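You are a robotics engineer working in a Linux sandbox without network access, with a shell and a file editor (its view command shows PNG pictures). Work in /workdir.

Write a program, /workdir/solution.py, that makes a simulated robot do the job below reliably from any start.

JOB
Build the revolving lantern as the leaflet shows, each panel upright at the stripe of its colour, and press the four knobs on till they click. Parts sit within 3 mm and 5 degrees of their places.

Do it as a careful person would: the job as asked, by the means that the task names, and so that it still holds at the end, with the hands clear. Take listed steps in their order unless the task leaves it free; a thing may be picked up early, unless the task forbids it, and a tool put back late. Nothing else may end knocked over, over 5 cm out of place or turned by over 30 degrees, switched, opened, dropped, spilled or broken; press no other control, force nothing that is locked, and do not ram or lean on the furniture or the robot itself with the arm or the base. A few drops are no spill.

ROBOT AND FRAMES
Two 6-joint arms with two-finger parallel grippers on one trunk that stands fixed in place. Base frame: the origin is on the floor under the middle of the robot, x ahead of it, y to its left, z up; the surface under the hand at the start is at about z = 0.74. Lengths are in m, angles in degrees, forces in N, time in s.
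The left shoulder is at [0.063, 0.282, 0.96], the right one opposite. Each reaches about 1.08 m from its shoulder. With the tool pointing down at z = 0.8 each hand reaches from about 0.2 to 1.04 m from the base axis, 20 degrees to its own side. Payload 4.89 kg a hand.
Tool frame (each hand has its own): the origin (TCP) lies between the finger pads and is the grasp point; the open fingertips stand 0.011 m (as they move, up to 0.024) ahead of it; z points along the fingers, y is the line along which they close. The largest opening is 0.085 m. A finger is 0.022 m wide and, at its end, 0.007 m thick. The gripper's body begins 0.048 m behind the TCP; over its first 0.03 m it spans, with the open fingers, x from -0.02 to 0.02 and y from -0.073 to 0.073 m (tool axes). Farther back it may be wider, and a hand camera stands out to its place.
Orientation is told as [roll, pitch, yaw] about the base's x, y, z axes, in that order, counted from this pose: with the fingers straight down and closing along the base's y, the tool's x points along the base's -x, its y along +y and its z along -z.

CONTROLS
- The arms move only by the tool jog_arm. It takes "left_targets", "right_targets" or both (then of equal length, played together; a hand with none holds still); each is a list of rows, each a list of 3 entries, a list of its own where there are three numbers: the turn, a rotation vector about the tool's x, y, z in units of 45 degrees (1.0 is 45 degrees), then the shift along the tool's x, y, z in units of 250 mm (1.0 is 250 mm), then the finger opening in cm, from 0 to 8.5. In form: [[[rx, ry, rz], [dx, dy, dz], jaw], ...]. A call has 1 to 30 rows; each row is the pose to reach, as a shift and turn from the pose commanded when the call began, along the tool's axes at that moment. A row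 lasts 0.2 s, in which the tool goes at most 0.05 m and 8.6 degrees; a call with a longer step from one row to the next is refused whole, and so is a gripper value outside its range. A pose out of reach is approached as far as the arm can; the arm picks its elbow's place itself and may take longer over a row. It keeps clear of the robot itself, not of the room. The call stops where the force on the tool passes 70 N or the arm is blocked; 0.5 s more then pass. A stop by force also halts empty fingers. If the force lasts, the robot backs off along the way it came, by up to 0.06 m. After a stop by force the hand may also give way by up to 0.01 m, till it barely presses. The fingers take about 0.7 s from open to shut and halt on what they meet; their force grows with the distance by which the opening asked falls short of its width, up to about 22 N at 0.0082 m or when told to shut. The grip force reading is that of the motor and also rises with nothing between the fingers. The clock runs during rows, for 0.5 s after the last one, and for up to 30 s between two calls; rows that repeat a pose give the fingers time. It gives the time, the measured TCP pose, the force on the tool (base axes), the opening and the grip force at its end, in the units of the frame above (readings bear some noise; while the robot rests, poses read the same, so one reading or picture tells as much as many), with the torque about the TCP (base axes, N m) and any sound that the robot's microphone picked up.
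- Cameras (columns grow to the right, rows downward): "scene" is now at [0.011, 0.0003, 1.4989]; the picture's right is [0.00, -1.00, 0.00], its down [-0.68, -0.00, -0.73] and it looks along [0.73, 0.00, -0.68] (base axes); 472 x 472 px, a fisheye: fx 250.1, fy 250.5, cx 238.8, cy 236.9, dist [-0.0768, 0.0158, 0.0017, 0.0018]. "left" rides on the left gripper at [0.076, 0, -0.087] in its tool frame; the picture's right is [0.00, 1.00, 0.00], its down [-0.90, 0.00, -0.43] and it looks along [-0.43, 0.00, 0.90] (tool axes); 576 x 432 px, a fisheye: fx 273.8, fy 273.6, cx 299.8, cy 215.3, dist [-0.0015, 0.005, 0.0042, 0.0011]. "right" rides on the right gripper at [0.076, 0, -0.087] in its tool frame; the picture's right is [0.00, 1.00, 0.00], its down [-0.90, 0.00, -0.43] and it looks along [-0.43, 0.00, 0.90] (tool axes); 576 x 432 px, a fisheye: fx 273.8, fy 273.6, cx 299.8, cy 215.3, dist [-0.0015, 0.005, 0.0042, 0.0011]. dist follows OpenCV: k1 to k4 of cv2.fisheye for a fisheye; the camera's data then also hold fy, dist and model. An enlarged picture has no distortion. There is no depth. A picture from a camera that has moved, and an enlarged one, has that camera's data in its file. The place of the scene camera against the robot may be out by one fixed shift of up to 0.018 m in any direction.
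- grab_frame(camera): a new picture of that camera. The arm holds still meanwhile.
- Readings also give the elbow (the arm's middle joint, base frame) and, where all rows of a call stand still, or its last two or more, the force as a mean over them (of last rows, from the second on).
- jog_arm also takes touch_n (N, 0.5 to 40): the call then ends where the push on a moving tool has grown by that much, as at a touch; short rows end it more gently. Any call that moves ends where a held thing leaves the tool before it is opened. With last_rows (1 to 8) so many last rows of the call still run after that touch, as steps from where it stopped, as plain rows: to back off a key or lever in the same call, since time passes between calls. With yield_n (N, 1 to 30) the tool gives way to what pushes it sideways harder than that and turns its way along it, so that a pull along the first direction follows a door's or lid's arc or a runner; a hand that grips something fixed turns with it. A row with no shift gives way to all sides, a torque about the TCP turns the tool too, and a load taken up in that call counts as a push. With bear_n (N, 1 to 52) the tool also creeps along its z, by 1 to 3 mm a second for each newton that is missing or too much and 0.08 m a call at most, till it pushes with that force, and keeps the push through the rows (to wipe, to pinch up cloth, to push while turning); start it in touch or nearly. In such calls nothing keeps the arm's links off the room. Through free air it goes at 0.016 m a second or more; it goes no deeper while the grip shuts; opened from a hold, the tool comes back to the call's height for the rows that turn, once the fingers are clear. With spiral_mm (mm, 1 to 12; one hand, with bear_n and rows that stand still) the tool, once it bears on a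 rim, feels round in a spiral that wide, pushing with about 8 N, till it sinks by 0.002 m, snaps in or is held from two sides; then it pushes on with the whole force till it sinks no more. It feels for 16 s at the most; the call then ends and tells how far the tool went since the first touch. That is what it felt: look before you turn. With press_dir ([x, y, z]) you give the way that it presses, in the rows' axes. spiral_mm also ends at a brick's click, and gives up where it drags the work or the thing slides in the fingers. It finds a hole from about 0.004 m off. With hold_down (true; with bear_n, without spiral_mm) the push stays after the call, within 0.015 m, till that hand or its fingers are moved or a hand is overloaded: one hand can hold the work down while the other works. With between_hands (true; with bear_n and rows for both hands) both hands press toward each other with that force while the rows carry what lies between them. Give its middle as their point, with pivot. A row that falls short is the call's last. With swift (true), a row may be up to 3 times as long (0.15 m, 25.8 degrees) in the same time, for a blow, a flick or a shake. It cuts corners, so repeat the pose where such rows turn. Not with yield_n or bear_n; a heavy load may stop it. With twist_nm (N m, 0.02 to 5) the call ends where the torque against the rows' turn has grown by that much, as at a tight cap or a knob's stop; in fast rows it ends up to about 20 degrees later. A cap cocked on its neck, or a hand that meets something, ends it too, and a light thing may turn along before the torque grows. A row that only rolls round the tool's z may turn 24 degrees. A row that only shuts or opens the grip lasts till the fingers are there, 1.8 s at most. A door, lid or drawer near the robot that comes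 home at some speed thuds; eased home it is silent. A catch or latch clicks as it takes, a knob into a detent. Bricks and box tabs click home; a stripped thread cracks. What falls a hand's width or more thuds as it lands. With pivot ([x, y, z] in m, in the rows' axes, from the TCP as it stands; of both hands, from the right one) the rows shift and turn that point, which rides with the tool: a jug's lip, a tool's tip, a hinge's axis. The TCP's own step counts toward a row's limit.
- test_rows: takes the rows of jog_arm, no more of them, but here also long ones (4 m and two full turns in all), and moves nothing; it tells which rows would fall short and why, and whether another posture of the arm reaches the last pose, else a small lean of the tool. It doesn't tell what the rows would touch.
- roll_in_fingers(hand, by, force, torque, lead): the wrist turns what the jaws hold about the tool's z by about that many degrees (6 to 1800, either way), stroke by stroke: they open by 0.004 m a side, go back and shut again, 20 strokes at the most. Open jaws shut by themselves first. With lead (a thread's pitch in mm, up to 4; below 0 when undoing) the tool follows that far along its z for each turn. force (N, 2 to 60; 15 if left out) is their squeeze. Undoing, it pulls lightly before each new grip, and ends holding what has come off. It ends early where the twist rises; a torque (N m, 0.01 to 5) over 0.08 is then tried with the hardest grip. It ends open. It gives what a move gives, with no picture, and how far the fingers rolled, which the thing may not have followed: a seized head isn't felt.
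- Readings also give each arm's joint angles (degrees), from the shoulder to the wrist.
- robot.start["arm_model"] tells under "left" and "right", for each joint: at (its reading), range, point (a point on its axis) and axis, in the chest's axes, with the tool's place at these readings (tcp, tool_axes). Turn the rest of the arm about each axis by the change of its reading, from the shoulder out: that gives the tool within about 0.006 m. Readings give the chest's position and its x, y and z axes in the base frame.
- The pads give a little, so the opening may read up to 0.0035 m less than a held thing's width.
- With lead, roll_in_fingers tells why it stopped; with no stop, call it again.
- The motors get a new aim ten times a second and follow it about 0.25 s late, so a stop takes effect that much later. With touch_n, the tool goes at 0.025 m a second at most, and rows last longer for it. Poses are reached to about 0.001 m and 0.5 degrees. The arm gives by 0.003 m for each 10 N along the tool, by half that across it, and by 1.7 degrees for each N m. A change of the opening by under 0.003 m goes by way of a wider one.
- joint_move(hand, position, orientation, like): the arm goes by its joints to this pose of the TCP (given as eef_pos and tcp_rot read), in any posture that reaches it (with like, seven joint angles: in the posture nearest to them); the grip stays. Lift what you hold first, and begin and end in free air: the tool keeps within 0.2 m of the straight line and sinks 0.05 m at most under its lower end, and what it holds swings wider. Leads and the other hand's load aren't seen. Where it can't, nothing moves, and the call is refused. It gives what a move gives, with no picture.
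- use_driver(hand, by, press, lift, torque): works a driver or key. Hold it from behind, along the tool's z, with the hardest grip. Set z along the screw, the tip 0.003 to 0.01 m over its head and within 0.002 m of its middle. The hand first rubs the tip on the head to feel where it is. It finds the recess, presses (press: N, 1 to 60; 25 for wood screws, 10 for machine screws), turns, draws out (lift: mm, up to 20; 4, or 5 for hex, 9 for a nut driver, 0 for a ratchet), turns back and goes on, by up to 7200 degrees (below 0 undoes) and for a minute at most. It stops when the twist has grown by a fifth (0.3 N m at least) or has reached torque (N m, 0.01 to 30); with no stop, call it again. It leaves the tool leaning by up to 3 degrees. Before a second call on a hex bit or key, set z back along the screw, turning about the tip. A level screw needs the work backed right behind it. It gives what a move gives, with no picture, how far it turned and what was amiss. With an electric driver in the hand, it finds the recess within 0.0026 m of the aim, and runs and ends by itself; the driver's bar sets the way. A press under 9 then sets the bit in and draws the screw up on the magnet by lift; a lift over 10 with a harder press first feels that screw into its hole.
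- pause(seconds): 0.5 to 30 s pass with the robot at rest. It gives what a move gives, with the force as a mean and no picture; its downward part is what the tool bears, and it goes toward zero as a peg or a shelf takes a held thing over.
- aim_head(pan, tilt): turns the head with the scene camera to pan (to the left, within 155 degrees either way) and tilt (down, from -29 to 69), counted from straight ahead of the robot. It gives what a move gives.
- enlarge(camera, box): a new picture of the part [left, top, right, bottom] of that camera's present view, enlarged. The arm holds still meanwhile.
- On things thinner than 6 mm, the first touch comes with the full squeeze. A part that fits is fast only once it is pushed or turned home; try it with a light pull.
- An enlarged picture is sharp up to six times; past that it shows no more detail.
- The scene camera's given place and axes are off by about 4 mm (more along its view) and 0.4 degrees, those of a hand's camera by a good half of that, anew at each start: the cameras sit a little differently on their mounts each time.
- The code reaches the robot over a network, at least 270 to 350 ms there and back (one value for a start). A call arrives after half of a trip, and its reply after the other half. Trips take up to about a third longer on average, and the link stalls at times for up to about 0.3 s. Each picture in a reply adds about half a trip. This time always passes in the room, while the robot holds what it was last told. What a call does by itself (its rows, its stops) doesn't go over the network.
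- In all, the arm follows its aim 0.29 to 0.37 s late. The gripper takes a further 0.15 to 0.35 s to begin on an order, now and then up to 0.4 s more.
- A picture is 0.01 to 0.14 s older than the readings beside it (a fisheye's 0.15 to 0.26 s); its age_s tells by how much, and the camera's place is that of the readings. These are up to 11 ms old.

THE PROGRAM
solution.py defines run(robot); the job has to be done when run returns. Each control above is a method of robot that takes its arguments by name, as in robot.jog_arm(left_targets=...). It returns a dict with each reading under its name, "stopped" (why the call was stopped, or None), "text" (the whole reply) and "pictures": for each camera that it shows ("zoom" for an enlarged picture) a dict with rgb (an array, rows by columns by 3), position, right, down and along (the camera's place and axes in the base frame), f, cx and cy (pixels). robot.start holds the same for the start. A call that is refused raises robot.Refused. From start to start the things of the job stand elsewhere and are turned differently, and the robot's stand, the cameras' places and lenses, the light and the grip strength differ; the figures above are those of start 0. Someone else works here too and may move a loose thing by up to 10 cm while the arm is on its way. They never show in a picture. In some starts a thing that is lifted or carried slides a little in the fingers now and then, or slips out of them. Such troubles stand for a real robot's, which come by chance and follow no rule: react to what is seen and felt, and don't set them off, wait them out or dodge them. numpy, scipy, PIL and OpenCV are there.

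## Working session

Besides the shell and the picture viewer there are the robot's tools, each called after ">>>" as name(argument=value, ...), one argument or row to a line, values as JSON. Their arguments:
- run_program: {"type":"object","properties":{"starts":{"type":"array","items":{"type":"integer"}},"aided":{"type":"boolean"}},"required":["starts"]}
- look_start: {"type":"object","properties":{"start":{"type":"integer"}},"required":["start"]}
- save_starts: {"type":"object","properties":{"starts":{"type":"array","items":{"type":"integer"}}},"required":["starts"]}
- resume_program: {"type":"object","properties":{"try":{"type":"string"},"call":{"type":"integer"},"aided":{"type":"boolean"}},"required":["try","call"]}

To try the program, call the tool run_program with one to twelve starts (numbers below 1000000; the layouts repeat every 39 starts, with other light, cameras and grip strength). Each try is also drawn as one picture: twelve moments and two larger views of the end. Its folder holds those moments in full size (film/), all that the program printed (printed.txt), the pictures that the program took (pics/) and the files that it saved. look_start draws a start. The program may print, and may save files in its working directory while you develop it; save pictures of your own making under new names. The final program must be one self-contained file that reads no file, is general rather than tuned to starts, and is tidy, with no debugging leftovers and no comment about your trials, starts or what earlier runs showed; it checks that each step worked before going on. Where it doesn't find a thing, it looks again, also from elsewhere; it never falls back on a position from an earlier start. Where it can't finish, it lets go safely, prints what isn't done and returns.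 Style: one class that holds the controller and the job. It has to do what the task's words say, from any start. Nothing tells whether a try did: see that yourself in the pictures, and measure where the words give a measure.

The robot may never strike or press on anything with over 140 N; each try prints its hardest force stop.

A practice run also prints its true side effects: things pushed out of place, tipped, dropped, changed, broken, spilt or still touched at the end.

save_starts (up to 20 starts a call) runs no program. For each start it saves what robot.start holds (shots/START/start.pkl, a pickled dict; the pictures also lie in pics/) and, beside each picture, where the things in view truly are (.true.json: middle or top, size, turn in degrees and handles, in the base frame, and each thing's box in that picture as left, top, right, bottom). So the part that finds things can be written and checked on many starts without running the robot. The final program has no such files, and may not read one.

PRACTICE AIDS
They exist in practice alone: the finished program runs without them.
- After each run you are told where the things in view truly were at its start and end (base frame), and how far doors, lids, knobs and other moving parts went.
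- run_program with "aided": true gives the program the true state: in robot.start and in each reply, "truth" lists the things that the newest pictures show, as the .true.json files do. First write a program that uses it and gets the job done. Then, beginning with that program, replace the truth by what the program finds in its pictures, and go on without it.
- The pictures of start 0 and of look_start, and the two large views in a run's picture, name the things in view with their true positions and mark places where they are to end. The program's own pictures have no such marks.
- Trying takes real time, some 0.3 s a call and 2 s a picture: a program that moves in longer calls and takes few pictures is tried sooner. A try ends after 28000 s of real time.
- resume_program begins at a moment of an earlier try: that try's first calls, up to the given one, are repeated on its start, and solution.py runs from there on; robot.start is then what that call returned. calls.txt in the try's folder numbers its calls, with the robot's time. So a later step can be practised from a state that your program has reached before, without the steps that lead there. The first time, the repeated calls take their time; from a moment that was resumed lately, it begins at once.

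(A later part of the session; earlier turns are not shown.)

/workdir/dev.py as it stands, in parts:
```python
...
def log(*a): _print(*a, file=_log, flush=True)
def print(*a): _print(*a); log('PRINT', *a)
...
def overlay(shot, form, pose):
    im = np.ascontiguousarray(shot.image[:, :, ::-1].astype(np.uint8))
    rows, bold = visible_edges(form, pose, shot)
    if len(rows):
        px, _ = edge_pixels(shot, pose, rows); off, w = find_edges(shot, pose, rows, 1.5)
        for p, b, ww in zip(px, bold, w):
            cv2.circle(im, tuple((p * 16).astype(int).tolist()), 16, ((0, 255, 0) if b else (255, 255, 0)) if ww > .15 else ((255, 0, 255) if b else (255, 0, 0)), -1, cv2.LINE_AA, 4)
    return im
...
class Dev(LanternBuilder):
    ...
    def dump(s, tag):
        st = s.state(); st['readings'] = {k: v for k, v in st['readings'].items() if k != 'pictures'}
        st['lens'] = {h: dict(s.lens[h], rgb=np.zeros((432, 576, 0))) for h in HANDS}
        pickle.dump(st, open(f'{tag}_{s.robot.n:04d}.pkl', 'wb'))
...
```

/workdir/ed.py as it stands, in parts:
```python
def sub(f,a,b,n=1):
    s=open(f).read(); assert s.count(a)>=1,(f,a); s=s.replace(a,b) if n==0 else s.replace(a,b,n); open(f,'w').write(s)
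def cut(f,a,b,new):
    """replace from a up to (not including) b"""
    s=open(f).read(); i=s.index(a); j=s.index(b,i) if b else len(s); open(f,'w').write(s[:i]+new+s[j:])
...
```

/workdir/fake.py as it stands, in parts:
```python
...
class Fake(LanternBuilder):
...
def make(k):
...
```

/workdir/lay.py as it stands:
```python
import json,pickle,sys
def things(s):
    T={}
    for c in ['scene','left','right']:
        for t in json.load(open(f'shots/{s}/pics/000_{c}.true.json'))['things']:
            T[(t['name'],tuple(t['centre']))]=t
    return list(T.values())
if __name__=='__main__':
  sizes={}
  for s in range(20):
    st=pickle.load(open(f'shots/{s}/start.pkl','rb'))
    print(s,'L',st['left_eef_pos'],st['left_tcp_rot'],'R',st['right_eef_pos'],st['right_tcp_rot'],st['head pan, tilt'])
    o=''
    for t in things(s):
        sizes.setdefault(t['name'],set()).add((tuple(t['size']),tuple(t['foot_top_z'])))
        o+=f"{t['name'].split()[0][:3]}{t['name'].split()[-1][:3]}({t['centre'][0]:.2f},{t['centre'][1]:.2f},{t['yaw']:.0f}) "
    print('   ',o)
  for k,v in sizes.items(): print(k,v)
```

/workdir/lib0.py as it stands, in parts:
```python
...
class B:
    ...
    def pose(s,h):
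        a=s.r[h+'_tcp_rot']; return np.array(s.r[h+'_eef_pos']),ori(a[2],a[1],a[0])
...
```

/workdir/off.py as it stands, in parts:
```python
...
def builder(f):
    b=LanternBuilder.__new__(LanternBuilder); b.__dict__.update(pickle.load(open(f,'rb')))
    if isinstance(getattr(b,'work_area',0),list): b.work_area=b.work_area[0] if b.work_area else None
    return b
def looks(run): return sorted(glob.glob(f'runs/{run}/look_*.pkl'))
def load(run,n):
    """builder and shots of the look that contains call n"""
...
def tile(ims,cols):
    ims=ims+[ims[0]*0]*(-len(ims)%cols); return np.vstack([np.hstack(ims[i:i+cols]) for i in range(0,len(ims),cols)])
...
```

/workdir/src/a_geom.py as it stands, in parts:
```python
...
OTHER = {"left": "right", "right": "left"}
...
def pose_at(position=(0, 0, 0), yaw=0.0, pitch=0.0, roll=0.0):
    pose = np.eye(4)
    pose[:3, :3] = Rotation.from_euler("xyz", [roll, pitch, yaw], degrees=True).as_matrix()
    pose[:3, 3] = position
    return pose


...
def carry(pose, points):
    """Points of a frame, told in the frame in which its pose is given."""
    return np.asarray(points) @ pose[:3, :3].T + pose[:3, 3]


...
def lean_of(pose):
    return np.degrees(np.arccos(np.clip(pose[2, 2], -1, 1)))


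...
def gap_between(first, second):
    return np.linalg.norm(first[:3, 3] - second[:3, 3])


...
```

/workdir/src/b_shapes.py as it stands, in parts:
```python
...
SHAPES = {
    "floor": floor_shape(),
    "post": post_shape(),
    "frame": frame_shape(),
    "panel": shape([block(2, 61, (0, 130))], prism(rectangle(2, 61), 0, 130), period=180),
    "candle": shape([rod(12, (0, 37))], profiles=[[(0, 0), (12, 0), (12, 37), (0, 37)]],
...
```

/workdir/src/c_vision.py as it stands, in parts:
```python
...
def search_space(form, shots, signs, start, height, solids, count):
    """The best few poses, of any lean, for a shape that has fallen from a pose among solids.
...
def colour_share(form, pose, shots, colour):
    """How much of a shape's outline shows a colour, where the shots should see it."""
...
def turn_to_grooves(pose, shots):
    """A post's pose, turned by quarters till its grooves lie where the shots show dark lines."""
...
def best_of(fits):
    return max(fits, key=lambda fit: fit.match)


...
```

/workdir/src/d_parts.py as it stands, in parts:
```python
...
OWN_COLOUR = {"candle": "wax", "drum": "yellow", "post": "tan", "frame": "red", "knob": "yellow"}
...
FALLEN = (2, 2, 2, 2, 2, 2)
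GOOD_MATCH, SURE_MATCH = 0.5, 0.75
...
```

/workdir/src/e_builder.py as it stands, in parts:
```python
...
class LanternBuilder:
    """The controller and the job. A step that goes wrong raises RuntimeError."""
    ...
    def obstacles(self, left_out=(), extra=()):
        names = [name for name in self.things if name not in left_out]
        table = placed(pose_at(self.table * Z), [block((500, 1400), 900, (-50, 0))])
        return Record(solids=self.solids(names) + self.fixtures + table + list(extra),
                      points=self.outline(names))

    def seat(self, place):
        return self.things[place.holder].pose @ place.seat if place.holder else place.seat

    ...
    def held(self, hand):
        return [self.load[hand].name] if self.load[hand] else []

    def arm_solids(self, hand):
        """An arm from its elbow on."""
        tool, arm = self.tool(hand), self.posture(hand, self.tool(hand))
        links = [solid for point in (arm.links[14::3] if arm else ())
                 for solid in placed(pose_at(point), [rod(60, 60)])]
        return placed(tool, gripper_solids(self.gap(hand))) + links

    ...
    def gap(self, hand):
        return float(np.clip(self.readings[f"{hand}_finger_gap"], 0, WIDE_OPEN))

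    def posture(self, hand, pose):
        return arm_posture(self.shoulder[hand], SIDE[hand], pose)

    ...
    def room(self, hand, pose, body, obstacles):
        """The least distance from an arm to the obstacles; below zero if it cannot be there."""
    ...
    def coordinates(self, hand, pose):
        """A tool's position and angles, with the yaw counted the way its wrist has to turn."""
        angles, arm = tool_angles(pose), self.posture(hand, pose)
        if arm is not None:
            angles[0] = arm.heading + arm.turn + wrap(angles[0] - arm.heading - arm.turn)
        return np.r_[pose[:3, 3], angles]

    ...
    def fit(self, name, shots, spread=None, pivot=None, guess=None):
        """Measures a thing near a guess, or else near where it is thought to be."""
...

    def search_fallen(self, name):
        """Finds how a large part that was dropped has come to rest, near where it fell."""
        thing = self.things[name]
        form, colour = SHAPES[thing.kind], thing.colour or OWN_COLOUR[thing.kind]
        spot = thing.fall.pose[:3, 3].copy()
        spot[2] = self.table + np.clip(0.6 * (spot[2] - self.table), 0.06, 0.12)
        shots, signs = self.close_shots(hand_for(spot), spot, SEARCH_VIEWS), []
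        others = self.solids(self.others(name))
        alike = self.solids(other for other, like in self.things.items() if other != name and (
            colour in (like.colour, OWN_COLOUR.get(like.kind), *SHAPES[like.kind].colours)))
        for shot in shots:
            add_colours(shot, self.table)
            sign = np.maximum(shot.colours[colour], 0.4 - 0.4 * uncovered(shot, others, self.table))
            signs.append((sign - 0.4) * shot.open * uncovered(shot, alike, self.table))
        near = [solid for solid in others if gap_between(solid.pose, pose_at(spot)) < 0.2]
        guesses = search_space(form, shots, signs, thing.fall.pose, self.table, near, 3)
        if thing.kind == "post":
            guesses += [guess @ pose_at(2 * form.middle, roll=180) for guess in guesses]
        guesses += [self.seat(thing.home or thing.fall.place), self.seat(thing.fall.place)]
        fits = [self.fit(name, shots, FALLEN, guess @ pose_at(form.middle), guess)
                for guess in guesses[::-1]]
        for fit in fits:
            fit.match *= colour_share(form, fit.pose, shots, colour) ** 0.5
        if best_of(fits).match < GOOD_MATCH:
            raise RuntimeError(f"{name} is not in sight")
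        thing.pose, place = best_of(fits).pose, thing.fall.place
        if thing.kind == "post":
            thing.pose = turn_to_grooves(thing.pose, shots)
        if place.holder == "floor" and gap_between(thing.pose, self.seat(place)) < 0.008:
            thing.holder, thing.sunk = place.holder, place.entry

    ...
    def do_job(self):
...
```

```bash
cd /workdir && cat dev.py ed.py off.py; for f in xall.py xg.py xk.py xp.py xs.py xh.py t33.py; do echo "## $f"; cat $f; done; cat lp.sh; ls; ls runs 2>/dev/null | tail
```

```text
# ================================================================ dev harness
import pickle, base64, time as _t, traceback, zlib
np.set_printoptions(precision=4, suppress=True, linewidth=170)
_log = open('log.txt', 'w')
_print = print
def log(*a): _print(*a, file=_log, flush=True)
def print(*a): _print(*a); log('PRINT', *a)
class Proxy:
    def __init__(s, robot, n=0): s.r, s.n, s.start, s.Refused, s.time = robot, n, robot.start, robot.Refused, 0
    def __getattr__(s, name):
        def call(**kw):
            r = getattr(s.r, name)(**kw); s.n += 1; s.time = r.get('time', s.time)
            if name == 'jog_arm':
                h = 'left' if 'left_targets' in kw else 'right'
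                o = {k: v for k, v in kw.items() if not k.endswith('targets')}
                extra = {k: v for k, v in r.items() if not k.startswith(('left', 'right', 'chest', 'head', 'time', 'text', 'pictures', 'stopped'))}
                log(f"   j{s.n} t{s.time} {h[0]} n{len(kw[h+'_targets'])} {o or ''} p{r[h+'_eef_pos']} r{r[h+'_tcp_rot']} F{r[h+'_ft_force']} T{r[h+'_wrist_torque']} g{r[h+'_finger_gap']}", extra or '', 'STOP ' + r['stopped'][:110] if r['stopped'] else '')
                notes = [l for l in r['text'].split('\n') if not l.startswith(('left', 'right', 'chest', 'head', 'time', 'stopped in'))]
                if notes: log('   NOTE', notes)
            return r
        return call
def overlay(shot, form, pose):
    im = np.ascontiguousarray(shot.image[:, :, ::-1].astype(np.uint8))
    rows, bold = visible_edges(form, pose, shot)
    if len(rows):
        px, _ = edge_pixels(shot, pose, rows); off, w = find_edges(shot, pose, rows, 1.5)
        for p, b, ww in zip(px, bold, w):
            cv2.circle(im, tuple((p * 16).astype(int).tolist()), 16, ((0, 255, 0) if b else (255, 255, 0)) if ww > .15 else ((255, 0, 255) if b else (255, 0, 0)), -1, cv2.LINE_AA, 4)
    return im
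def vec(p): return np.r_[p[:3, 3] * 1000, Rotation.from_matrix(p[:3, :3]).as_rotvec(degrees=True)].round(2).tolist()
class Dev(LanternBuilder):
    def state(s): return {k: v for k, v in s.__dict__.items() if k not in ('robot', 'parts_for')}
    def dump(s, tag):
        st = s.state(); st['readings'] = {k: v for k, v in st['readings'].items() if k != 'pictures'}
        st['lens'] = {h: dict(s.lens[h], rgb=np.zeros((432, 576, 0))) for h in HANDS}
        pickle.dump(st, open(f'{tag}_{s.robot.n:04d}.pkl', 'wb'))
    def look(s, hands, points=None):
        shots = super().look(hands, points)
        for k, (h, sh) in enumerate(zip(hands, shots)): sh.n = s.robot.n - len(hands) + 1 + k; sh.hand = h
        s.dump('look'); return shots
    def fit(s, name, shots, spread=None, pivot=None, guess=None):
        t = _t.process_time(); f = super().fit(name, shots, spread, pivot, guess)
        if not shots or guess is not None and spread is SLID and f.match < 2: return f
        pass; th = s.things[name]; pv = th.pose if pivot is None else pivot
        log(f"  fit {name} @{shots[0].n} m{f.match:.2f} d{vec(inverse(pv) @ f.pose @ inverse(th.pose) @ pv)} at{f.pose[:3,3]} {_t.process_time()-t:.1f}s")
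        if len(shots) <= 2 and guess is None and (len(shots) == 2 or name != "floor"): cv2.imwrite(f"fit_{shots[0].n:04d}_{name.replace(' ', '')}.jpg", np.hstack([overlay(sh, SHAPES[th.kind], f.pose) for sh in shots]), [1, 88])
        return f
    def best_shift(s, name, effort):
        t = _t.process_time(); r = super().best_shift(name, effort); log(' SHIFT', name, r, f'{_t.process_time()-t:.1f}s'); return r
    def survey(s):
        r = super().survey(); log(' SURVEY missing', r); return r
    def search_fallen(s, name):
        s.dump('state'); log(f'== FALLEN {name} call {s.robot.n} t{s.robot.time}'); super().search_fallen(name); t = s.things[name]; log(' FOUND', name, t.holder, vec(t.pose))
    def regrip(s, load):
        log('PRINT REGRIP', load.name, vec(load.in_hand @ load.grip)); return super().regrip(load)
    def recover(s, name):
        s.dump('state'); log(f'== STANDUP {name} call {s.robot.n} t{s.robot.time}'); return super().recover(name)
    def measure(s, load, place):
        before = load.in_hand; r = super().measure(load, place); log('  inhand', vec(load.in_hand @ inverse(before))); return r
    def plan(s, names, seat=None, kit=None):
        t = _t.process_time(); p = super().plan(names, seat, kit)
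        log(' plan', names, p and (p.name, p.hand, tool_angles(p.grip).round(), p.grip[:3, 3], round(yaw_of(p.turn)), np.float64(0)), f'{_t.process_time()-t:.1f}s'); return p
    def route(s, hand, goal):
        t = _t.process_time(); r = super().route(hand, goal); log(f'  route {hand} {len(r)-1} legs {_t.process_time()-t:.1f}s'); return r
    def shove_back(s, name):
        s.dump('state'); log(f'== SHOVE {name} call {s.robot.n} t{s.robot.time}'); return super().shove_back(name)
    def draw_nearer(s, name, *a):
        s.dump('state'); log(f'== DRAW {name} call {s.robot.n} t{s.robot.time}'); return super().draw_nearer(name, *a)
    def mount(s, place):
        s.dump('state'); log(f'== MOUNT {place.title} call {s.robot.n} t{s.robot.time}'); return super().mount(place)
    def sits(s, name, place, shots):
        ok = super().sits(name, place, shots); log(' VERIFY', name, ok, vec(inverse(s.seat(place)) @ s.things[name].pose)); return ok
_solve = solve_mounts
def solve_mounts(floor, views):
    r = _solve(floor, views); log('CALIB', vec(r[0]), {h: vec(inverse(CAMERA_MOUNT) @ e @ CAMERA_MOUNT) for h, e in r[1].items()}, r[2], len(views)); return r
def upgrade(b):
    b.clicked = False
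    b.__dict__.setdefault('setbacks', 0)
    b.__dict__.setdefault('work_area', placed(b.things['floor'].pose @ pose_at(-b.drawn.get('floor', np.zeros(3))), [block((-180, 100), 560, 10)]))
    if isinstance(b.work_area, list): b.work_area = b.work_area[0] if b.work_area else None
    for t in b.things.values(): t.__dict__.setdefault('fall', None); t.__dict__.setdefault('home', None)
    if not hasattr(b, 'drawn'):
        b.drawn = {}
        for t in b.things.values(): t.sunk = {'rack': .018, 'post block': .019}.get(t.holder, 0)
def run(robot):
    if RESUME:
        b = Dev.__new__(Dev); b.__dict__.update(pickle.loads(zlib.decompress(base64.b64decode(RESUME[1])))); upgrade(b); b.robot = Proxy(robot, RESUME[0])
    else: b = Dev(Proxy(robot))
    try: experiment(b)
    except Exception: log(traceback.format_exc()); print(traceback.format_exc()[-400:])
    b.dump('end')
def sub(f,a,b,n=1):
    s=open(f).read(); assert s.count(a)>=1,(f,a); s=s.replace(a,b) if n==0 else s.replace(a,b,n); open(f,'w').write(s)
def cut(f,a,b,new):
    """replace from a up to (not including) b"""
    s=open(f).read(); i=s.index(a); j=s.index(b,i) if b else len(s); open(f,'w').write(s[:i]+new+s[j:])
A,B,C,D,E='src/a_geom.py','src/b_shapes.py','src/c_vision.py','src/d_parts.py','src/e_builder.py'
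import json,glob,time,sys,pickle,os
exec(''.join(open(f).read() for f in sorted(glob.glob('/workdir/src/*.py'))))
np.set_printoptions(precision=4,suppress=True,linewidth=170)
_d=open('/workdir/dev.py').read(); exec(_d[_d.index('def overlay'):_d.index('class Dev')])
def pic(f):
    d=json.load(open(f.replace('.png','.json'))); d['rgb']=cv2.imread(f)[:,:,::-1].copy(); return d
def builder(f):
    b=LanternBuilder.__new__(LanternBuilder); b.__dict__.update(pickle.load(open(f,'rb')))
    if isinstance(getattr(b,'work_area',0),list): b.work_area=b.work_area[0] if b.work_area else None
    return b
def looks(run): return sorted(glob.glob(f'runs/{run}/look_*.pkl'))
def load(run,n):
    """builder and shots of the look that contains call n"""
    f=[f for f in looks(run) if int(f[-8:-4])>=n][0]; b=builder(f); last=int(f[-8:-4])
    calls=[l.split() for l in open(f'runs/{run}/calls.txt')]; en=[int(c[0]) for c in calls if c[-1]=='enlarge']
    zs=sorted(glob.glob(f'runs/{run}/pics/*_zoom.json'),key=lambda z:int(os.path.basename(z).split('_')[0])); en=en[len(en)-len(zs):]
    shots=[]
    for k in ([last-1,last] if last-1 in en else [last]):
        p=pic(zs[en.index(k)].replace('.json','.png'))
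        h=min(HANDS,key=lambda h:np.linalg.norm(b.tool(h)[:3,3]-p['position']))
        sol=placed(b.tool(h),gripper_solids(b.gap(h))[:-3])+placed(b.tool(OTHER[h]),gripper_solids(b.gap(OTHER[h])))
        s=make_shot(p,b.tool(h),b.mount_error[h],sol); s.hand=h; s.n=k; s.picture=p; shots.append(s)
    return b,shots
def tile(ims,cols):
    ims=ims+[ims[0]*0]*(-len(ims)%cols); return np.vstack([np.hstack(ims[i:i+cols]) for i in range(0,len(ims),cols)])
def survey_shots(run,calls):
    shots=[]
    for n in calls:
        b,s=load(run,n); s=s[-1]; add_colours(s,b.table); shots.append(s)
    return b,shots
def surveys(run):
    """call numbers of the shots of each survey"""
    out=[]; L=open(f'runs/{run}/log.txt').read().split('\n'); ns=[int(f[-8:-4]) for f in looks(run)]; first=None
    import re
    for l in L:
        m=re.match(r'  fit .* @(\d+)',l)
        if m: first=int(m[1])
        if l.startswith(' SURVEY'):
            k=ns.index(first); out.append(ns[k:k+(4 if ns[k+2]-ns[k+1]>3 and (k+4>=len(ns) or ns[k+3]-ns[k+2]==3 and ns[k+2]-ns[k+1]>3) else 6)])
    return out
## xall.py
def experiment(b): b.do_job()
## xg.py
# whole job; the first lift of each listed part is dropped on purpose
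def experiment(b):
    rng=np.random.default_rng(int(b.tool('left')[0,3]*1e6)+SEED)
    todo=list(DROPS); feel=LanternBuilder.feel
    def short(s,hand,goal,force,pace=.004):
        load=s.load[hand]
        if force==15 and load and getattr(load.place,'title',None) in todo:
            todo.remove(load.place.title)
            feel(s,hand,between(s.aim[hand],goal,min(1,rng.uniform(.03,.07)/gap_between(s.aim[hand],goal))),force,pace)
            log('PRINT DROPPING',load.name); s.jaw[hand]=load.kit.width+.004; LanternBuilder.jog(s,hand,[s.aim[hand]]*3)
            s.set_jaw(hand,0); log('PRINT still held')
        return feel(s,hand,goal,force,pace)
    Dev.feel=short
    b.do_job()
## xk.py
# knobs are lifted and dropped on purpose, then found and stood up
def experiment(b):
    rng=np.random.default_rng(int(b.tool('left')[0,3]*1e6))
    b.attempt(b.calibrate); b.attempt(b.take_stock)
    for name in ['knob 0','knob 1','knob 2','knob 3']*2:
        t=b.things[name]
        try:
            load=b.plan([name],place_in(None,t.pose.copy())); b.pick_up(load); hand=load.hand
            b.glide(hand,shifted(b.aim[hand],-rng.uniform(.015,.04)*Z)@pose_at(pitch=rng.choice([-1,1])*rng.uniform(15,30)))
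            log('PRINT DROPPING',name); b.jaw[hand]=load.kit.width+.004; b.jog(hand,[b.aim[hand]]*3); b.set_jaw(hand,0)
        except RuntimeError as e: print('lay',name,e)
        if t.fall:
            b.survey()
            try: b.attempt(b.put_in_order)
            except RuntimeError as e: print(e); t.fall=None
        log('PRINT STANDS',name,vec(t.pose))
## xp.py
# posts are carried and dropped on purpose, then recovered and mounted
def experiment(b):
    rng=np.random.default_rng(int(b.tool('left')[0,3]*1e6))
    for s in (b.calibrate,b.take_stock,b.bring_rack_in_reach,b.bring_floor_in_reach): b.attempt(s)
    for place in LEAFLET_STEPS[2:6]:
        try:
            load=b.plan(b.parts_for(place),place); b.pick_up(load); hand=load.hand; name=load.name
            goal=shifted(between(b.aim[hand],b.hover(load,place),rng.uniform(.1,.7)),[rng.uniform(-.03,.03),0,.05])@pose_at(pitch=rng.uniform(-7,7),roll=rng.uniform(-7,7))
            if gap_between(goal,b.aim[hand])>.03: b.travel(hand,goal)
            log('PRINT DROPPING',name,vec(b.things[name].pose)); b.jaw[hand]=load.kit.width+.006; b.jog(hand,[b.aim[hand]]*3); b.set_jaw(hand,0)
        except RuntimeError as e: log('PRINT lay',e)
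        b.survey(); b.parts_for=lambda p: [name]
        try: b.attempt(b.mount,place)
        except RuntimeError as e: print(e); break
        finally: del b.parts_for
    for h in HANDS: b.park(h)
## xs.py
# panels are gripped too shallow on purpose, and the first peck is off
def experiment(b):
    approach=LanternBuilder.approach; enter=LanternBuilder.enter
    backs=[.024,.018,.012,.022]; offs=[2.5,0,-2.5,0,2.5,0,-2.5,0]
    def shallow(s,plan):
        approach(s,plan); d=backs.pop(0) if backs else 0; log('PRINT SHALLOW',d); s.glide(plan.hand,backed(s.aim[plan.hand],d))
    def off(s,load,place,peck):
        d=offs.pop(0) if offs else 0; r=enter(s,load,place,np.array(peck)+d*s.seat(place)[:2,1]); log('PRINT ENTER',d,r,round(lean_of(s.things[load.name].pose),1)); return r
    Dev.approach=shallow; Dev.enter=off
    for place in LEAFLET_STEPS[6:10]: b.attempt(b.mount,place)
    for h in HANDS: b.park(h)
## xh.py
# the frame is dropped on purpose over the lantern, again and again
def experiment(b):
    rng=np.random.default_rng(SEED); place=LEAFLET_STEPS[10]
    for k in range(5):
        b.built.pop('frame',None)
        try:
            load=b.plan(['frame'],place); b.pick_up(load); hand=load.hand
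            goal=shifted(b.hover(load,place),np.r_[rng.uniform(-.05,.01),rng.uniform(-.05,.05),.01]); b.move_in(hand,goal@pose_at(yaw=rng.uniform(-20,20)))
            log('PRINT DROPPING',vec(inverse(b.seat(place))@b.things['frame'].pose)); b.jaw[hand]=load.kit.width+.006; b.jog(hand,[b.aim[hand]]*3); b.set_jaw(hand,0)
        except RuntimeError as e: log('PRINT lay',e)
        b.survey(); b.attempt(b.mount,place)
    for h in HANDS: b.park(h)
## t33.py
# overlay of a fallen thing in its search views: t33.py RUN firstcall
from off import *
run=sys.argv[1]; ims=[]
for first in map(int,sys.argv[2:]):
    L=open(f'runs/{run}/log.txt').read().split('\n'); k=[i for i,l in enumerate(L) if l.startswith('== FALLEN') and f'call {first} ' in l][0]
    name=' '.join(L[k].split()[2:-3]); fl=[l for l in L[k:] if l.startswith((' FOUND','PRINT'))][0]
    ns=[int(f[-8:-4]) for f in looks(run) if int(f[-8:-4])>first][:4]
    for n in ns:
        b,sh=load(run,n); s=sh[-1]; im=s.image[:,:,::-1].astype(np.uint8)
        if fl.startswith(' FOUND'):
            v=np.array(eval(fl[fl.index('['):])); pose=nudge(np.r_[v[:3]*MM,np.radians(v[3:])]); im=overlay(s,SHAPES[b.things[name].kind],pose)
        ims.append(cv2.resize(im,(400,400),interpolation=cv2.INTER_AREA)[::-1,::-1])
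cv2.imwrite('v.jpg',tile(ims,4))
for r in "$@"; do echo "## $r"; grep -E "^== [SF]|PRINT|^ plan|FOUND|VERIFY|heard" runs/$r/log.txt | grep -v "^== STANDUP\|PRINT lay\|plan \['post ., " | sed -e 's/array//g; s/, np.float64(0.0))//; s/^   j\([0-9]*\) .*heard.: /  j\1 /; s/\[ */[/g; s/  */ /g; s/, (\[[^]]*\]), -\?[0-9]* [0-9.]*s$//; s/plan \[[^]]*\] (/plan /' | cut -c1-110 | tail -n +2 | tr '\n' ';' | sed 's/; *PRINT DROP/\nDROP/g; s/PRINT Setback://g'; echo; done
ba0.py
ba1.py
bak
c0.npy
c1.npz
c23.pkl
ctx.sh
dev.py
ed.py
exp_survey.py
f1.txt
f2.txt
fake.py
floors.pkl
g1.py
g2.py
lay.py
lg.sh
lib0.py
lp.sh
marks.pkl
mk.py
mo.py
mont.py
off.py
p1.py
p2.py
p3.py
p4.py
p5.py
p6.py
p7.py
pics
rl.sh
runs
shots
shp.py
sm.py
solution.py
src
start0
t1.py
t10.py
t11.py
t12.py
t13.py
t14.py
t15.py
t16.py
t17.py
t18.py
t19.py
t2.py
t20.py
t21.py
t22.py
t23.py
t24.py
t25.py
t26.py
t27.py
t28.py
t29.py
t3.py
t30.py
t31.py
t32.py
t33.py
t34.py
t35.py
t36.py
t37.py
t38.py
t4.py
t5.py
t6.py
t7.py
t8.py
t9.py
v.jpg
v.png
v1.jpg
v21.jpg
v27.jpg
vis0.py
x1.py
x2.py
xall.py
xdrop.py
xf.py
xf.sh
xf_.py
xg.py
xg_.py
xh.py
xh_.py
xk.py
xp.py
xr.py
xr.sh
xr_.py
xs.py
037_start21
037_start27
038_start20
039_start21
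040_start3
040_start8
041_start11
041_start3
041_start5
041_start8
```

```bash
cd /workdir && cat fake.py | head -80; cat t34.py; for r in 040_start3 040_start8 041_start3 041_start5 041_start8 041_start11; do echo $r; grep -E "^== FALLEN|FOUND|not in sight" runs/$r/log.txt | cut -c1-110; done; ls runs/041_start8 | head -20
```

```text
from off import *
from lay import things as truth
class Fake(LanternBuilder):
    verbose=True
    def jog(s,hand,poses,**o):
        p=poses[-1]; s.aim[hand]=p; s.n+=(len(poses)+29)//30; s.rows+=len(poses)
        if s.posture(hand,p) is None: print('   UNREACHABLE',hand,vec(p))
        s.take_readings({f'{hand}_eef_pos':p[:3,3],f'{hand}_tcp_rot':tool_angles(p)[::-1],f'{hand}_finger_gap':s.jaw[hand] or s.w,f'{hand}_ft_force':[0,0,0],'heard':'snap'}); return False
    def look(s,hands,points=None): s.pics+=len(hands); return []
    def fit(s,name,shots,spread=None,pivot=None,guess=None): return Record(pose=s.things[name].pose,match=1)
    def lower(s,load,place):
        s.jog(load.hand,[shifted(s.aim[load.hand],-s.height(load.name,place)*Z)]); return True
    def calibrate(s): pass
    def survey(s): return []
    def best_shift(s, name, effort):
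        t=time.process_time(); r=super().best_shift(name,effort); print(' SHIFT',name,r,[o for o in s.in_the_way(name,r)],f'{time.process_time()-t:.1f}s'); return r
    def plan(s,names,seat=None,kit=None):
        t=time.process_time(); p=super().plan(names,seat,kit); s.w=p.kit.width
        if s.verbose or False or kit: print(' plan',getattr(seat,'title',''),(p.name,p.hand,tool_angles(s.things[p.name].pose@p.grip).round().tolist(),round(yaw_of(p.turn)),0),f'{time.process_time()-t:.1f}s')
        return p
def make(k):
    st=pickle.load(open(f'shots/{k}/start.pkl','rb'))
    b=Fake(Record(start=st,Refused=ValueError)); b.n=b.pics=b.rows=0
    f=glob.glob(f'runs/018_start{k}/end_*.pkl')
    T=truth(k); kn=0
    for t in T:
        nm={'lantern floor':'floor','post block':'post block','panel rack':'rack','top frame':'frame','picture drum':'drum'}.get(t['name'])
        if 'candle' in t['name']: nm='candle'
        if 'rack' in t['name']: nm='rack'
        if 'floor' in t['name']: nm='floor'
        if 'knob' in t['name'] and kn<4: nm=f'knob {kn}'; kn+=1
        if nm: b.relocate(nm,pose_at((*t['centre'][:2],.74),t['yaw']))
    fl=pickle.load(open('floors.pkl','rb'))[k]; b.relocate('floor',pose_at((.825 if fl[0]<.852 else .875,fl[1],.74)))
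    P=[t for t in T if t['name'].endswith('panel')]; b.relocate('rack',pose_at((*np.mean([t['centre'][:2] for t in P],0),.74),wrap(P[0]['yaw']+90,180)))
    P=[t for t in T if t['name'].endswith('post')]; b.relocate('post block',pose_at((*np.mean([t['centre'][:2] for t in P],0),.74),P[0]['yaw']+90))
    if f:
        o=builder(f[0])
        if all(t.pose[0,3]>.3 for t in o.things.values()):
            for n,t in o.things.items(): b.things[n].pose=shifted(t.pose,(.74-o.table)*Z); b.things[n].colour=t.colour
    if b.things['panel 0'].colour is None:
        for n,c in zip(sorted(b.contents('rack'),key=lambda n:b.things[n].pose[0,3]),('yellow','blue','red','green')): b.things[n].colour=c
    return b
if __name__=='__main__':
  for k in map(int,sys.argv[2:]):
    b=make(k); b.verbose=sys.argv[1]=='v'; print('== start',k,{n:(*t.pose[:2,3].round(3).tolist(),round(yaw_of(t.pose))) for n,t in b.things.items() if not t.holder})
    if any(t.pose[0,3]<.3 for t in b.things.values()): continue
    t=time.process_time()
    try: b.do_job()
    except Exception as e:
        import traceback; print(traceback.format_exc()[-500:])
    print(' calls',b.n,'rows',b.rows,'pics',b.pics,f'{time.process_time()-t:.0f}s',flush=True)
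from off import *
b=builder('runs/040_start8/state_0203.pkl'); t=b.things['post 0']
v=np.array([765.13, -281.91, 770.99, -17.71, -18.57, -115.47]); t.pose=nudge(np.r_[v[:3]*MM,np.radians(v[3:])])
def tr():
    t0=time.time()
    try: p=b.plan_righting('post 0'); print(p.hand,tool_angles(p.grip).round(),p.grip[:3,3],'take',tool_angles(t.pose@p.grip).round(),'put',vec(p.place.seat),round(time.time()-t0,1))
    except RuntimeError as e: print(e,round(time.time()-t0,1))
tr()
rng=np.random.default_rng(0); k=0
while k<25:
    t.pose=lying('post',np.r_[rng.uniform(.63,.98),rng.uniform(-.45,.1),b.table],rng.uniform(0,360))@pose_at(yaw=90*rng.integers(4))
    c=clearance(b.outline(['post 0']),b.solids(b.others('post 0')))
    if c<0: continue
    k+=1; print(b.outline(['post 0']).mean(0)[:2],round(c,3),end=' '); tr()
040_start3
== FALLEN post 3 call 139 t403.6
 FOUND post 3 None [788.03, 19.83, 770.23, 0.01, 0.11, -124.24]
040_start8
== FALLEN post 0 call 203 t570.8
 FOUND post 0 None [765.13, -281.91, 770.99, -17.71, -18.57, -115.47]
041_start3
== FALLEN post 3 call 141 t420.8
 FOUND post 3 None [812.17, 97.99, 778.21, -25.08, -88.04, -29.93]
== FALLEN post 3 call 181 t561.1
 FOUND post 3 None [696.04, 239.48, 740.13, -0.11, -0.05, 44.91]
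== FALLEN post 0 call 297 t883.2
 FOUND post 0 None [823.48, -78.73, 748.14, 10.69, 89.2, 0.16]
041_start5
== FALLEN post 3 call 141 t410.9
 FOUND post 3 None [820.07, -89.85, 778.07, -79.93, -47.21, 44.51]
== FALLEN post 3 call 186 t560.5
041_start8
== FALLEN post 3 call 142 t409.7
 FOUND post 3 None [754.89, -67.98, 748.92, 82.38, -42.33, -42.12]
== FALLEN post 3 call 189 t559.2
 FOUND post 3 None [648.18, -111.2, 750.45, 52.89, 92.23, -86.75]
== FALLEN post 3 call 232 t688.9
 FOUND post 3 None [648.54, -109.6, 748.59, 89.85, 0.68, 0.7]
== FALLEN post 3 call 286 t845.6
 FOUND post 3 None [644.45, -98.23, 740.17, 0.0, -0.22, -0.12]
== FALLEN post 0 call 401 t1187.2
 FOUND post 0 None [715.45, -403.27, 748.81, -52.98, -78.11, -53.58]
== FALLEN post 0 call 449 t1342.4
 FOUND post 0 None [704.24, -400.95, 740.14, -0.05, -0.13, 47.73]
== FALLEN post 0 call 531 t1581.8
 FOUND post 0 None [694.22, -349.75, 754.3, -98.3, -61.28, 119.66]
== FALLEN post 0 call 571 t1739.8
 FOUND post 0 None [694.03, -352.12, 758.02, -91.96, -74.78, 107.92]
041_start11
== FALLEN post 3 call 142 t412.1
 FOUND post 3 None [791.58, -86.32, 778.91, -92.47, 8.72, -21.75]
== FALLEN post 3 call 177 t543.2
 FOUND post 3 None [790.79, -86.18, 778.64, -83.15, -59.8, -83.29]
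== FALLEN post 3 call 223 t679.5
 FOUND post 3 None [814.85, -128.92, 739.92, -0.05, -0.02, 90.41]
== FALLEN post 0 call 327 t970.7
 FOUND post 0 None [819.1, -154.57, 778.34, 7.18, -89.68, 7.2]
== FALLEN post 0 call 372 t1111.8
 FOUND post 0 None [816.15, -148.21, 739.68, -0.06, -0.09, 90.22]
== FALLEN post 2 call 475 t1399.7
 FOUND post 2 None [731.54, -50.26, 780.48, -72.28, -61.36, -54.68]
== FALLEN post 2 call 515 t1539.8
 FOUND post 2 None [731.61, -50.34, 780.45, -72.31, -61.6, -54.82]
== FALLEN post 2 call 549 t1664.2
 FOUND post 2 None [731.67, -50.51, 780.14, -71.56, -63.01, -56.37]
== FALLEN post 2 call 589 t1798.4
 FOUND post 2 None [731.41, -50.49, 780.4, -71.71, -62.92, -56.31]
calls.txt
end_0590.pkl
film
film.png
fit_0091_post3.jpg
fit_0091_postblock.jpg
fit_0122_post3.jpg
fit_0122_postblock.jpg
fit_0160_post3.jpg
fit_0170_post3.jpg
fit_0175_post3.jpg
fit_0181_post3.jpg
fit_0257_post3.jpg
fit_0267_post3.jpg
fit_0272_post3.jpg
fit_0278_post3.jpg
fit_0314_post3.jpg
fit_0327_floor.jpg
fit_0327_post3.jpg
fit_0331_floor.jpg
```

```bash
cd /workdir && cat > t39.py <<'EOF'
# offline search_fallen on logged runs
from off import *
import re
def cases(run):
    L=open(f'runs/{run}/log.txt').read().split('\n'); ns=[int(f[-8:-4]) for f in looks(run)]
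    for i,l in enumerate(L):
        m=re.match(r'== FALLEN (.*) call (\d+)',l)
        if not m: continue
        end=[k for k in range(i+1,len(L)) if L[k].startswith((' FOUND','PRINT'))]
        if not end: continue
        js=[int(x.split()[0][1:]) for x in L[i:end[0]] if x.startswith('   j')]
        if not js: continue
        yield m[1],int(m[2]),[n for n in ns if int(m[2])<n<=js[-1]+2]
def flat(p):
    return np.degrees(np.arccos(np.abs(p[2,:3]).max()))
if __name__=='__main__':
  ims=[]
  for run in sys.argv[1:]:
    run,*only=run.split(':')
    for name,first,ns in cases(run):
        if only and str(first) not in only: continue
        b=builder(f'runs/{run}/state_{first:04d}.pkl'); shots=[load(run,n)[1][-1] for n in ns]
        b.close_shots=lambda *a,**k: shots; t=time.time(); fit=LanternBuilder.fit; ms=[]
        def f(*a,**k): r=fit(b,*a,**k); ms.append(r); return r
        b.fit=f
        try: b.search_fallen(name)
        except RuntimeError as e: print(run,first,e); continue
        p=b.things[name].pose; mid=carry(p,SHAPES[b.things[name].kind].middle)
        print(run,first,name,len(shots),'mid',mid.round(4),'lean',round(lean_of(p),1),'flat',round(flat(p),1),'m',round(max(r.match for r in ms),2),f'{time.time()-t:.0f}s',flush=True)
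        if only: ims+=[cv2.resize(overlay(s,SHAPES[b.things[name].kind],p),(400,400),interpolation=cv2.INTER_AREA)[::-1,::-1] for s in shots[:4]]
  if ims: cv2.imwrite('v.jpg',tile(ims,4))
EOF
(python t39.py 041_start8 041_start5 > f1.txt 2>&1 &  python t39.py 041_start11 041_start3 040_start8 > f2.txt 2>&1; wait); cat f1.txt f2.txt
```

```text
041_start8 142 post 3 4 mid [ 0.6957 -0.1107  0.7491] lean 89.9 flat 0.3 m 0.75 44s
041_start8 189 post 3 5 mid [ 0.6507 -0.1841  0.7475] lean 92.3 flat 28.5 m 0.63 45s
041_start8 232 post 3 5 mid [ 0.6497 -0.1826  0.7488] lean 89.8 flat 0.2 m 0.7 38s
041_start8 286 post 3 5 mid [ 0.6442 -0.0982  0.8132] lean 0.2 flat 0.2 m 0.68 35s
041_start8 401 post 0 5 mid [ 0.6888 -0.3353  0.7491] lean 89.8 flat 0.4 m 0.72 37s
041_start8 449 post 0 5 mid [ 0.7041 -0.401   0.8132] lean 0.1 flat 0.1 m 0.69 20s
041_start8 531 post 0 5 mid [ 0.6269 -0.3778  0.7576] lean 87.4 flat 41.3 m 0.51 32s
041_start8 571 post 0 5 mid [ 0.6278 -0.3825  0.7535] lean 93.5 flat 36.6 m 0.51 30s
041_start5 141 post 3 4 mid [ 0.7574 -0.0523  0.7784] lean 89.7 flat 2.1 m 0.68 21s
041_start5 186 post 3 is not in sight
041_start11 142 post 3 4 mid [ 0.8159 -0.0175  0.7762] lean 92.1 flat 8.9 m 0.69 40s
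041_start11 177 post 3 4 mid [ 0.8147 -0.0172  0.7783] lean 90.3 flat 0.6 m 0.69 44s
041_start11 223 post 3 4 mid [ 0.8148 -0.1289  0.813 ] lean 0.1 flat 0.1 m 0.72 41s
041_start11 327 post 0 4 mid [ 0.747  -0.1662  0.7785] lean 89.9 flat 0.1 m 0.78 36s
041_start11 372 post 0 4 mid [ 0.816  -0.1482  0.8127] lean 0.1 flat 0.1 m 0.73 38s
041_start11 475 post 2 5 mid [0.725  0.0225 0.7805] lean 90.0 flat 14.4 m 0.62 27s
041_start11 515 post 2 5 mid [0.7252 0.0224 0.7803] lean 90.2 flat 14.2 m 0.62 30s
041_start11 549 post 2 5 mid [0.7253 0.0222 0.7799] lean 90.2 flat 12.2 m 0.64 32s
041_start11 589 post 2 5 mid [0.7252 0.0223 0.7801] lean 90.3 flat 12.4 m 0.63 32s
041_start3 141 post 3 4 mid [0.7524 0.1399 0.778 ] lean 90.2 flat 3.2 m 0.66 16s
041_start3 181 post 3 5 mid [0.6959 0.2396 0.8132] lean 0.1 flat 0.1 m 0.65 19s
041_start3 297 post 0 4 mid [ 0.896  -0.0873  0.7483] lean 89.8 flat 6.9 m 0.67 19s
040_start8 203 post 0 5 mid [ 0.7708 -0.2558  0.839 ] lean 21.5 flat 21.5 m 0.77 25s
```

```bash
cd /workdir && python - <<'EOF'
from ed import *
cut(E,'''        guesses = search_space(form, shots, signs, thing.fall.pose, self.table, near, 3)
''','''        if place.holder == "floor" and gap_between(thing.pose, self.seat(place)) < 0.008:''','''        guesses, place = [self.seat(thing.fall.place)], thing.fall.place
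        guesses += [self.seat(thing.home or place)]
        guesses += search_space(form, shots, signs, thing.fall.pose, self.table, near, 3)
        fit = self.fit_fallen(name, shots, guesses)
        if thing.kind == "post" and lean_of(fit.pose) > 8:
            ends = [fit.pose, fit.pose @ pose_at(2 * form.middle, roll=180)]
            fit = self.fit_fallen(name, shots, [
                turn_to_grooves(end @ pose_at(yaw=roll), shots)
                for end in ends for roll in (0, 22, 45, 68)])
        fit = self.fit_fallen(name, shots, [fit.pose])
        if fit.match < GOOD_MATCH:
            raise RuntimeError(f"{name} is not in sight")
        thing.pose = turn_to_grooves(fit.pose, shots) if thing.kind == "post" else fit.pose
''')
sub(E,'''    def search_fallen(self, name):
        """Finds how a large part that was dropped has come to rest, near where it fell."""
        thing = self.things[name]
        form, colour = SHAPES[thing.kind], thing.colour or OWN_COLOUR[thing.kind]
''','''    def colour_of(self, name):
        return self.things[name].colour or OWN_COLOUR.get(self.things[name].kind)

    def fit_fallen(self, name, shots, guesses):
        """The best fit of a part near any of the guesses, by its edges and its colour."""
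        form = SHAPES[self.things[name].kind]
        fits = [self.fit(name, shots, FALLEN, guess @ pose_at(form.middle), guess)
                for guess in guesses]
        for fit in fits:
            fit.match *= colour_share(form, fit.pose, shots, self.colour_of(name)) ** 0.5
        return best_of(fits)

    def search_fallen(self, name):
        """Finds how a large part that was dropped has come to rest, near where it fell."""
        thing = self.things[name]
        form, colour = SHAPES[thing.kind], self.colour_of(name)
''')
sub(E,'colour in (like.colour, OWN_COLOUR.get(like.kind), *SHAPES[like.kind].colours)))','colour in (self.colour_of(other), *SHAPES[like.kind].colours)))')
EOF
(python t39.py 041_start8 041_start5 > f1.txt 2>&1 &  python t39.py 041_start11 041_start3 040_start8 > f2.txt 2>&1; wait); cat f1.txt f2.txt
```

```text
041_start8 142 post 3 4 mid [ 0.6957 -0.1107  0.7491] lean 89.9 flat 0.1 m 0.77 58s
041_start8 189 post 3 5 mid [ 0.6498 -0.1828  0.7488] lean 89.9 flat 0.5 m 0.7 44s
041_start8 232 post 3 5 mid [ 0.6497 -0.1825  0.7488] lean 89.8 flat 0.6 m 0.71 51s
041_start8 286 post 3 5 mid [ 0.6442 -0.0982  0.8132] lean 0.2 flat 0.2 m 0.68 22s
041_start8 401 post 0 5 mid [ 0.6889 -0.3353  0.749 ] lean 89.8 flat 1.0 m 0.72 55s
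041_start8 449 post 0 5 mid [ 0.704  -0.401   0.8131] lean 0.2 flat 0.2 m 0.69 22s
041_start8 531 post 0 5 mid [ 0.6289 -0.3819  0.7494] lean 90.0 flat 0.3 m 0.7 45s
041_start8 571 post 0 5 mid [ 0.6289 -0.3819  0.7491] lean 90.1 flat 0.2 m 0.69 45s
041_start5 141 post 3 4 mid [ 0.7575 -0.0526  0.7786] lean 89.7 flat 1.1 m 0.69 33s
041_start5 186 post 3 is not in sight
041_start11 142 post 3 4 mid [ 0.8176 -0.018   0.7748] lean 92.4 flat 25.0 m 0.69 55s
041_start11 177 post 3 4 mid [ 0.8147 -0.0173  0.7784] lean 90.2 flat 1.3 m 0.69 46s
041_start11 223 post 3 4 mid [ 0.8147 -0.1289  0.813 ] lean 0.0 flat 0.0 m 0.73 36s
041_start11 327 post 0 4 mid [ 0.747  -0.1661  0.7785] lean 89.9 flat 0.8 m 0.78 38s
041_start11 372 post 0 4 mid [ 0.816  -0.1482  0.8127] lean 0.1 flat 0.1 m 0.73 38s
041_start11 475 post 2 5 mid [0.727  0.0228 0.7784] lean 90.0 flat 2.4 m 0.66 45s
041_start11 515 post 2 5 mid [0.7271 0.0227 0.7784] lean 90.0 flat 2.1 m 0.67 48s
041_start11 549 post 2 5 mid [0.7272 0.0228 0.7782] lean 90.0 flat 2.1 m 0.67 45s
041_start11 589 post 2 5 mid [0.727  0.0225 0.7784] lean 90.0 flat 2.0 m 0.67 46s
041_start3 141 post 3 4 mid [0.7522 0.1397 0.778 ] lean 90.2 flat 0.6 m 0.7 25s
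041_start3 181 post 3 5 mid [0.6959 0.2396 0.8131] lean 0.1 flat 0.1 m 0.65 20s
041_start3 297 post 0 4 mid [ 0.8957 -0.0878  0.7487] lean 89.8 flat 2.5 m 0.67 27s
040_start8 203 post 0 5 mid [ 0.7707 -0.2558  0.839 ] lean 21.5 flat 21.5 m 0.78 37s
```

```bash
cd /workdir && python - <<'EOF'
from ed import *
sub(E,'''        spot = thing.fall.pose[:3, 3].copy()
        spot[2] = self.table + np.clip(0.6 * (spot[2] - self.table), 0.06, 0.12)
''','''        spot = carry(thing.fall.pose, form.middle)
        spot[2] = self.table + np.clip(0.6 * (thing.fall.pose[2, 3] - self.table), 0.06, 0.12)
''')
sub(E,'''        guesses, place = [self.seat(thing.fall.place)], thing.fall.place
        guesses += [self.seat(thing.home or place)]
''','''        place = thing.fall.place
        guesses = [self.seat(place), self.seat(thing.home or place), thing.fall.pose]
''')
sub(E,'''        thing.pose = turn_to_grooves(fit.pose, shots) if thing.kind == "post" else fit.pose
''','''        thing.pose = turn_to_grooves(fit.pose, shots) if thing.kind == "post" else fit.pose
        thing.fall.pose = thing.pose
''')
EOF
ls shots | tr '\n' ' '; (timeout 560 python fake.py q 0 1 2 3 4 5 > f1.txt 2>&1 & timeout 560 python fake.py q 6 7 8 9 10 11 > f2.txt 2>&1; wait); cat f1.txt f2.txt | cut -c1-150 | grep -v "^ plan\|^ SHIFT" | sed 's/{.*//'
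```

```text
0 1 10 11 12 13 14 15 16 17 18 19 2 3 4 5 6 7 8 9 == start 0 
The lantern is built.
 calls 332 rows 2497 pics 122 84s
== start 1 
The lantern is built.
 calls 314 rows 2407 pics 117 72s
== start 2 
The lantern is built.
 calls 368 rows 2921 pics 126 80s
== start 3 
The lantern is built.
 calls 320 rows 2512 pics 117 71s
== start 4 
The lantern is built.
 calls 340 rows 2459 pics 121 67s
== start 5 
The lantern is built.
 calls 321 rows 2512 pics 117 72s
== start 6 
The lantern is built.
 calls 342 rows 2528 pics 121 81s
== start 7 
The lantern is built.
 calls 321 rows 2522 pics 117 87s
== start 8 
The lantern is built.
 calls 316 rows 2406 pics 117 86s
== start 9 
Setback: there is no clear way for the left hand.
Setback: there is no clear way for the left hand.
Setback: there is no clear way for the left hand.
Setback: there is no clear way for the left hand.
Setback: there is no clear way for the left hand.
Giving up: the step 'mount' failed again and again.
Not built in: green panel, yellow panel, red panel, frame, yellow-green knob, green-blue knob, red-yellow knob, blue-red knob.
 calls 230 rows 1773 pics 71 67s
== start 10 
The lantern is built.
 calls 341 rows 2617 pics 121 87s
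== start 11 
The lantern is built.
 calls 317 rows 2439 pics 117 76s
```

```bash
cd /workdir && cat > t40.py <<'EOF'
from fake import *
import traceback
b=make(int(sys.argv[1])); b.verbose=True
route=LanternBuilder.route
def r(s,hand,goal):
    try: return route(s,hand,goal)
    except RuntimeError:
        print('from',s.coordinates(hand,s.aim[hand]),s.posture(hand,s.aim[hand]) is not None,'to',s.coordinates(hand,goal),s.posture(hand,goal) is not None,'load',s.held(hand))
        print('other',s.coordinates(OTHER[hand],s.aim[OTHER[hand]]))
        body=s.body(s.gap(hand),s.load[hand]); ob=s.obstacles(s.held(hand),s.arm_solids(OTHER[hand])); print(s.room(hand,s.aim[hand],body,ob),s.room(hand,goal,body,ob))
        print(''.join(traceback.format_stack()[-6:-1])); st=dict(s.__dict__); st.pop('robot'); pickle.dump((st,hand,goal),open('r.pkl','wb')); raise SystemExit
Fake.route=r
b.do_job()
EOF
python t40.py 9 | tail -22 | cut -c1-200
```

```text
 SHIFT rack [-0.0785  0.0153 -0.    ] ['knob 2'] 2.4s
 plan  ('knob 2', 'left', [-3.0, 0.0, 0.0], 100, 0) 3.7s
 plan  ('panel 0', 'left', [79.0, 0.0, 0.0], 0, 0) 1.0s
 SHIFT floor [-0.07 -0.   -0.  ] [] 16.8s
 plan  ('floor', 'left', [-20.0, -30.0, 0.0], 0, 0) 4.0s
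 plan candle ('candle', 'right', [-26.0, 10.0, 0.0], 160, 0) 4.2s
 plan drum ('drum', 'left', [-3.0, 0.0, 0.0], 180, 0) 4.2s
 plan green-blue post ('post 3', 'right', [107.0, -10.0, 0.0], 0, 0) 1.3s
 plan yellow-green post ('post 0', 'right', [-73.0, 0.0, 0.0], 0, 0) 0.8s
 plan blue-red post ('post 2', 'right', [107.0, 0.0, 0.0], 0, 0) 1.0s
 plan red-yellow post ('post 1', 'right', [-73.0, 0.0, 0.0], 0, 0) 0.5s
 plan blue panel ('panel 1', 'left', [79.0, -10.0, 0.0], 180, 0) 1.6s
 plan green panel ('panel 3', 'left', [-101.0, -10.0, 0.0], 0, 0) 0.7s
from [   0.9231    0.2218    0.9487 -101.      -10.        0.    ] True to [  0.82     0.0014   1.0697 -90.     -10.       0.    ] True load ['panel 3']
other [  0.5395  -0.1942   1.07    42.     -35.       0.    ]
0.03799999999999632 0.02403518254559351
  File "<string>", line 1844, in mount
  File "<string>", line 1545, in insert
  File "<string>", line 1489, in present
  File "<string>", line 1169, in move_in
  File "<string>", line 1137, in travel
```

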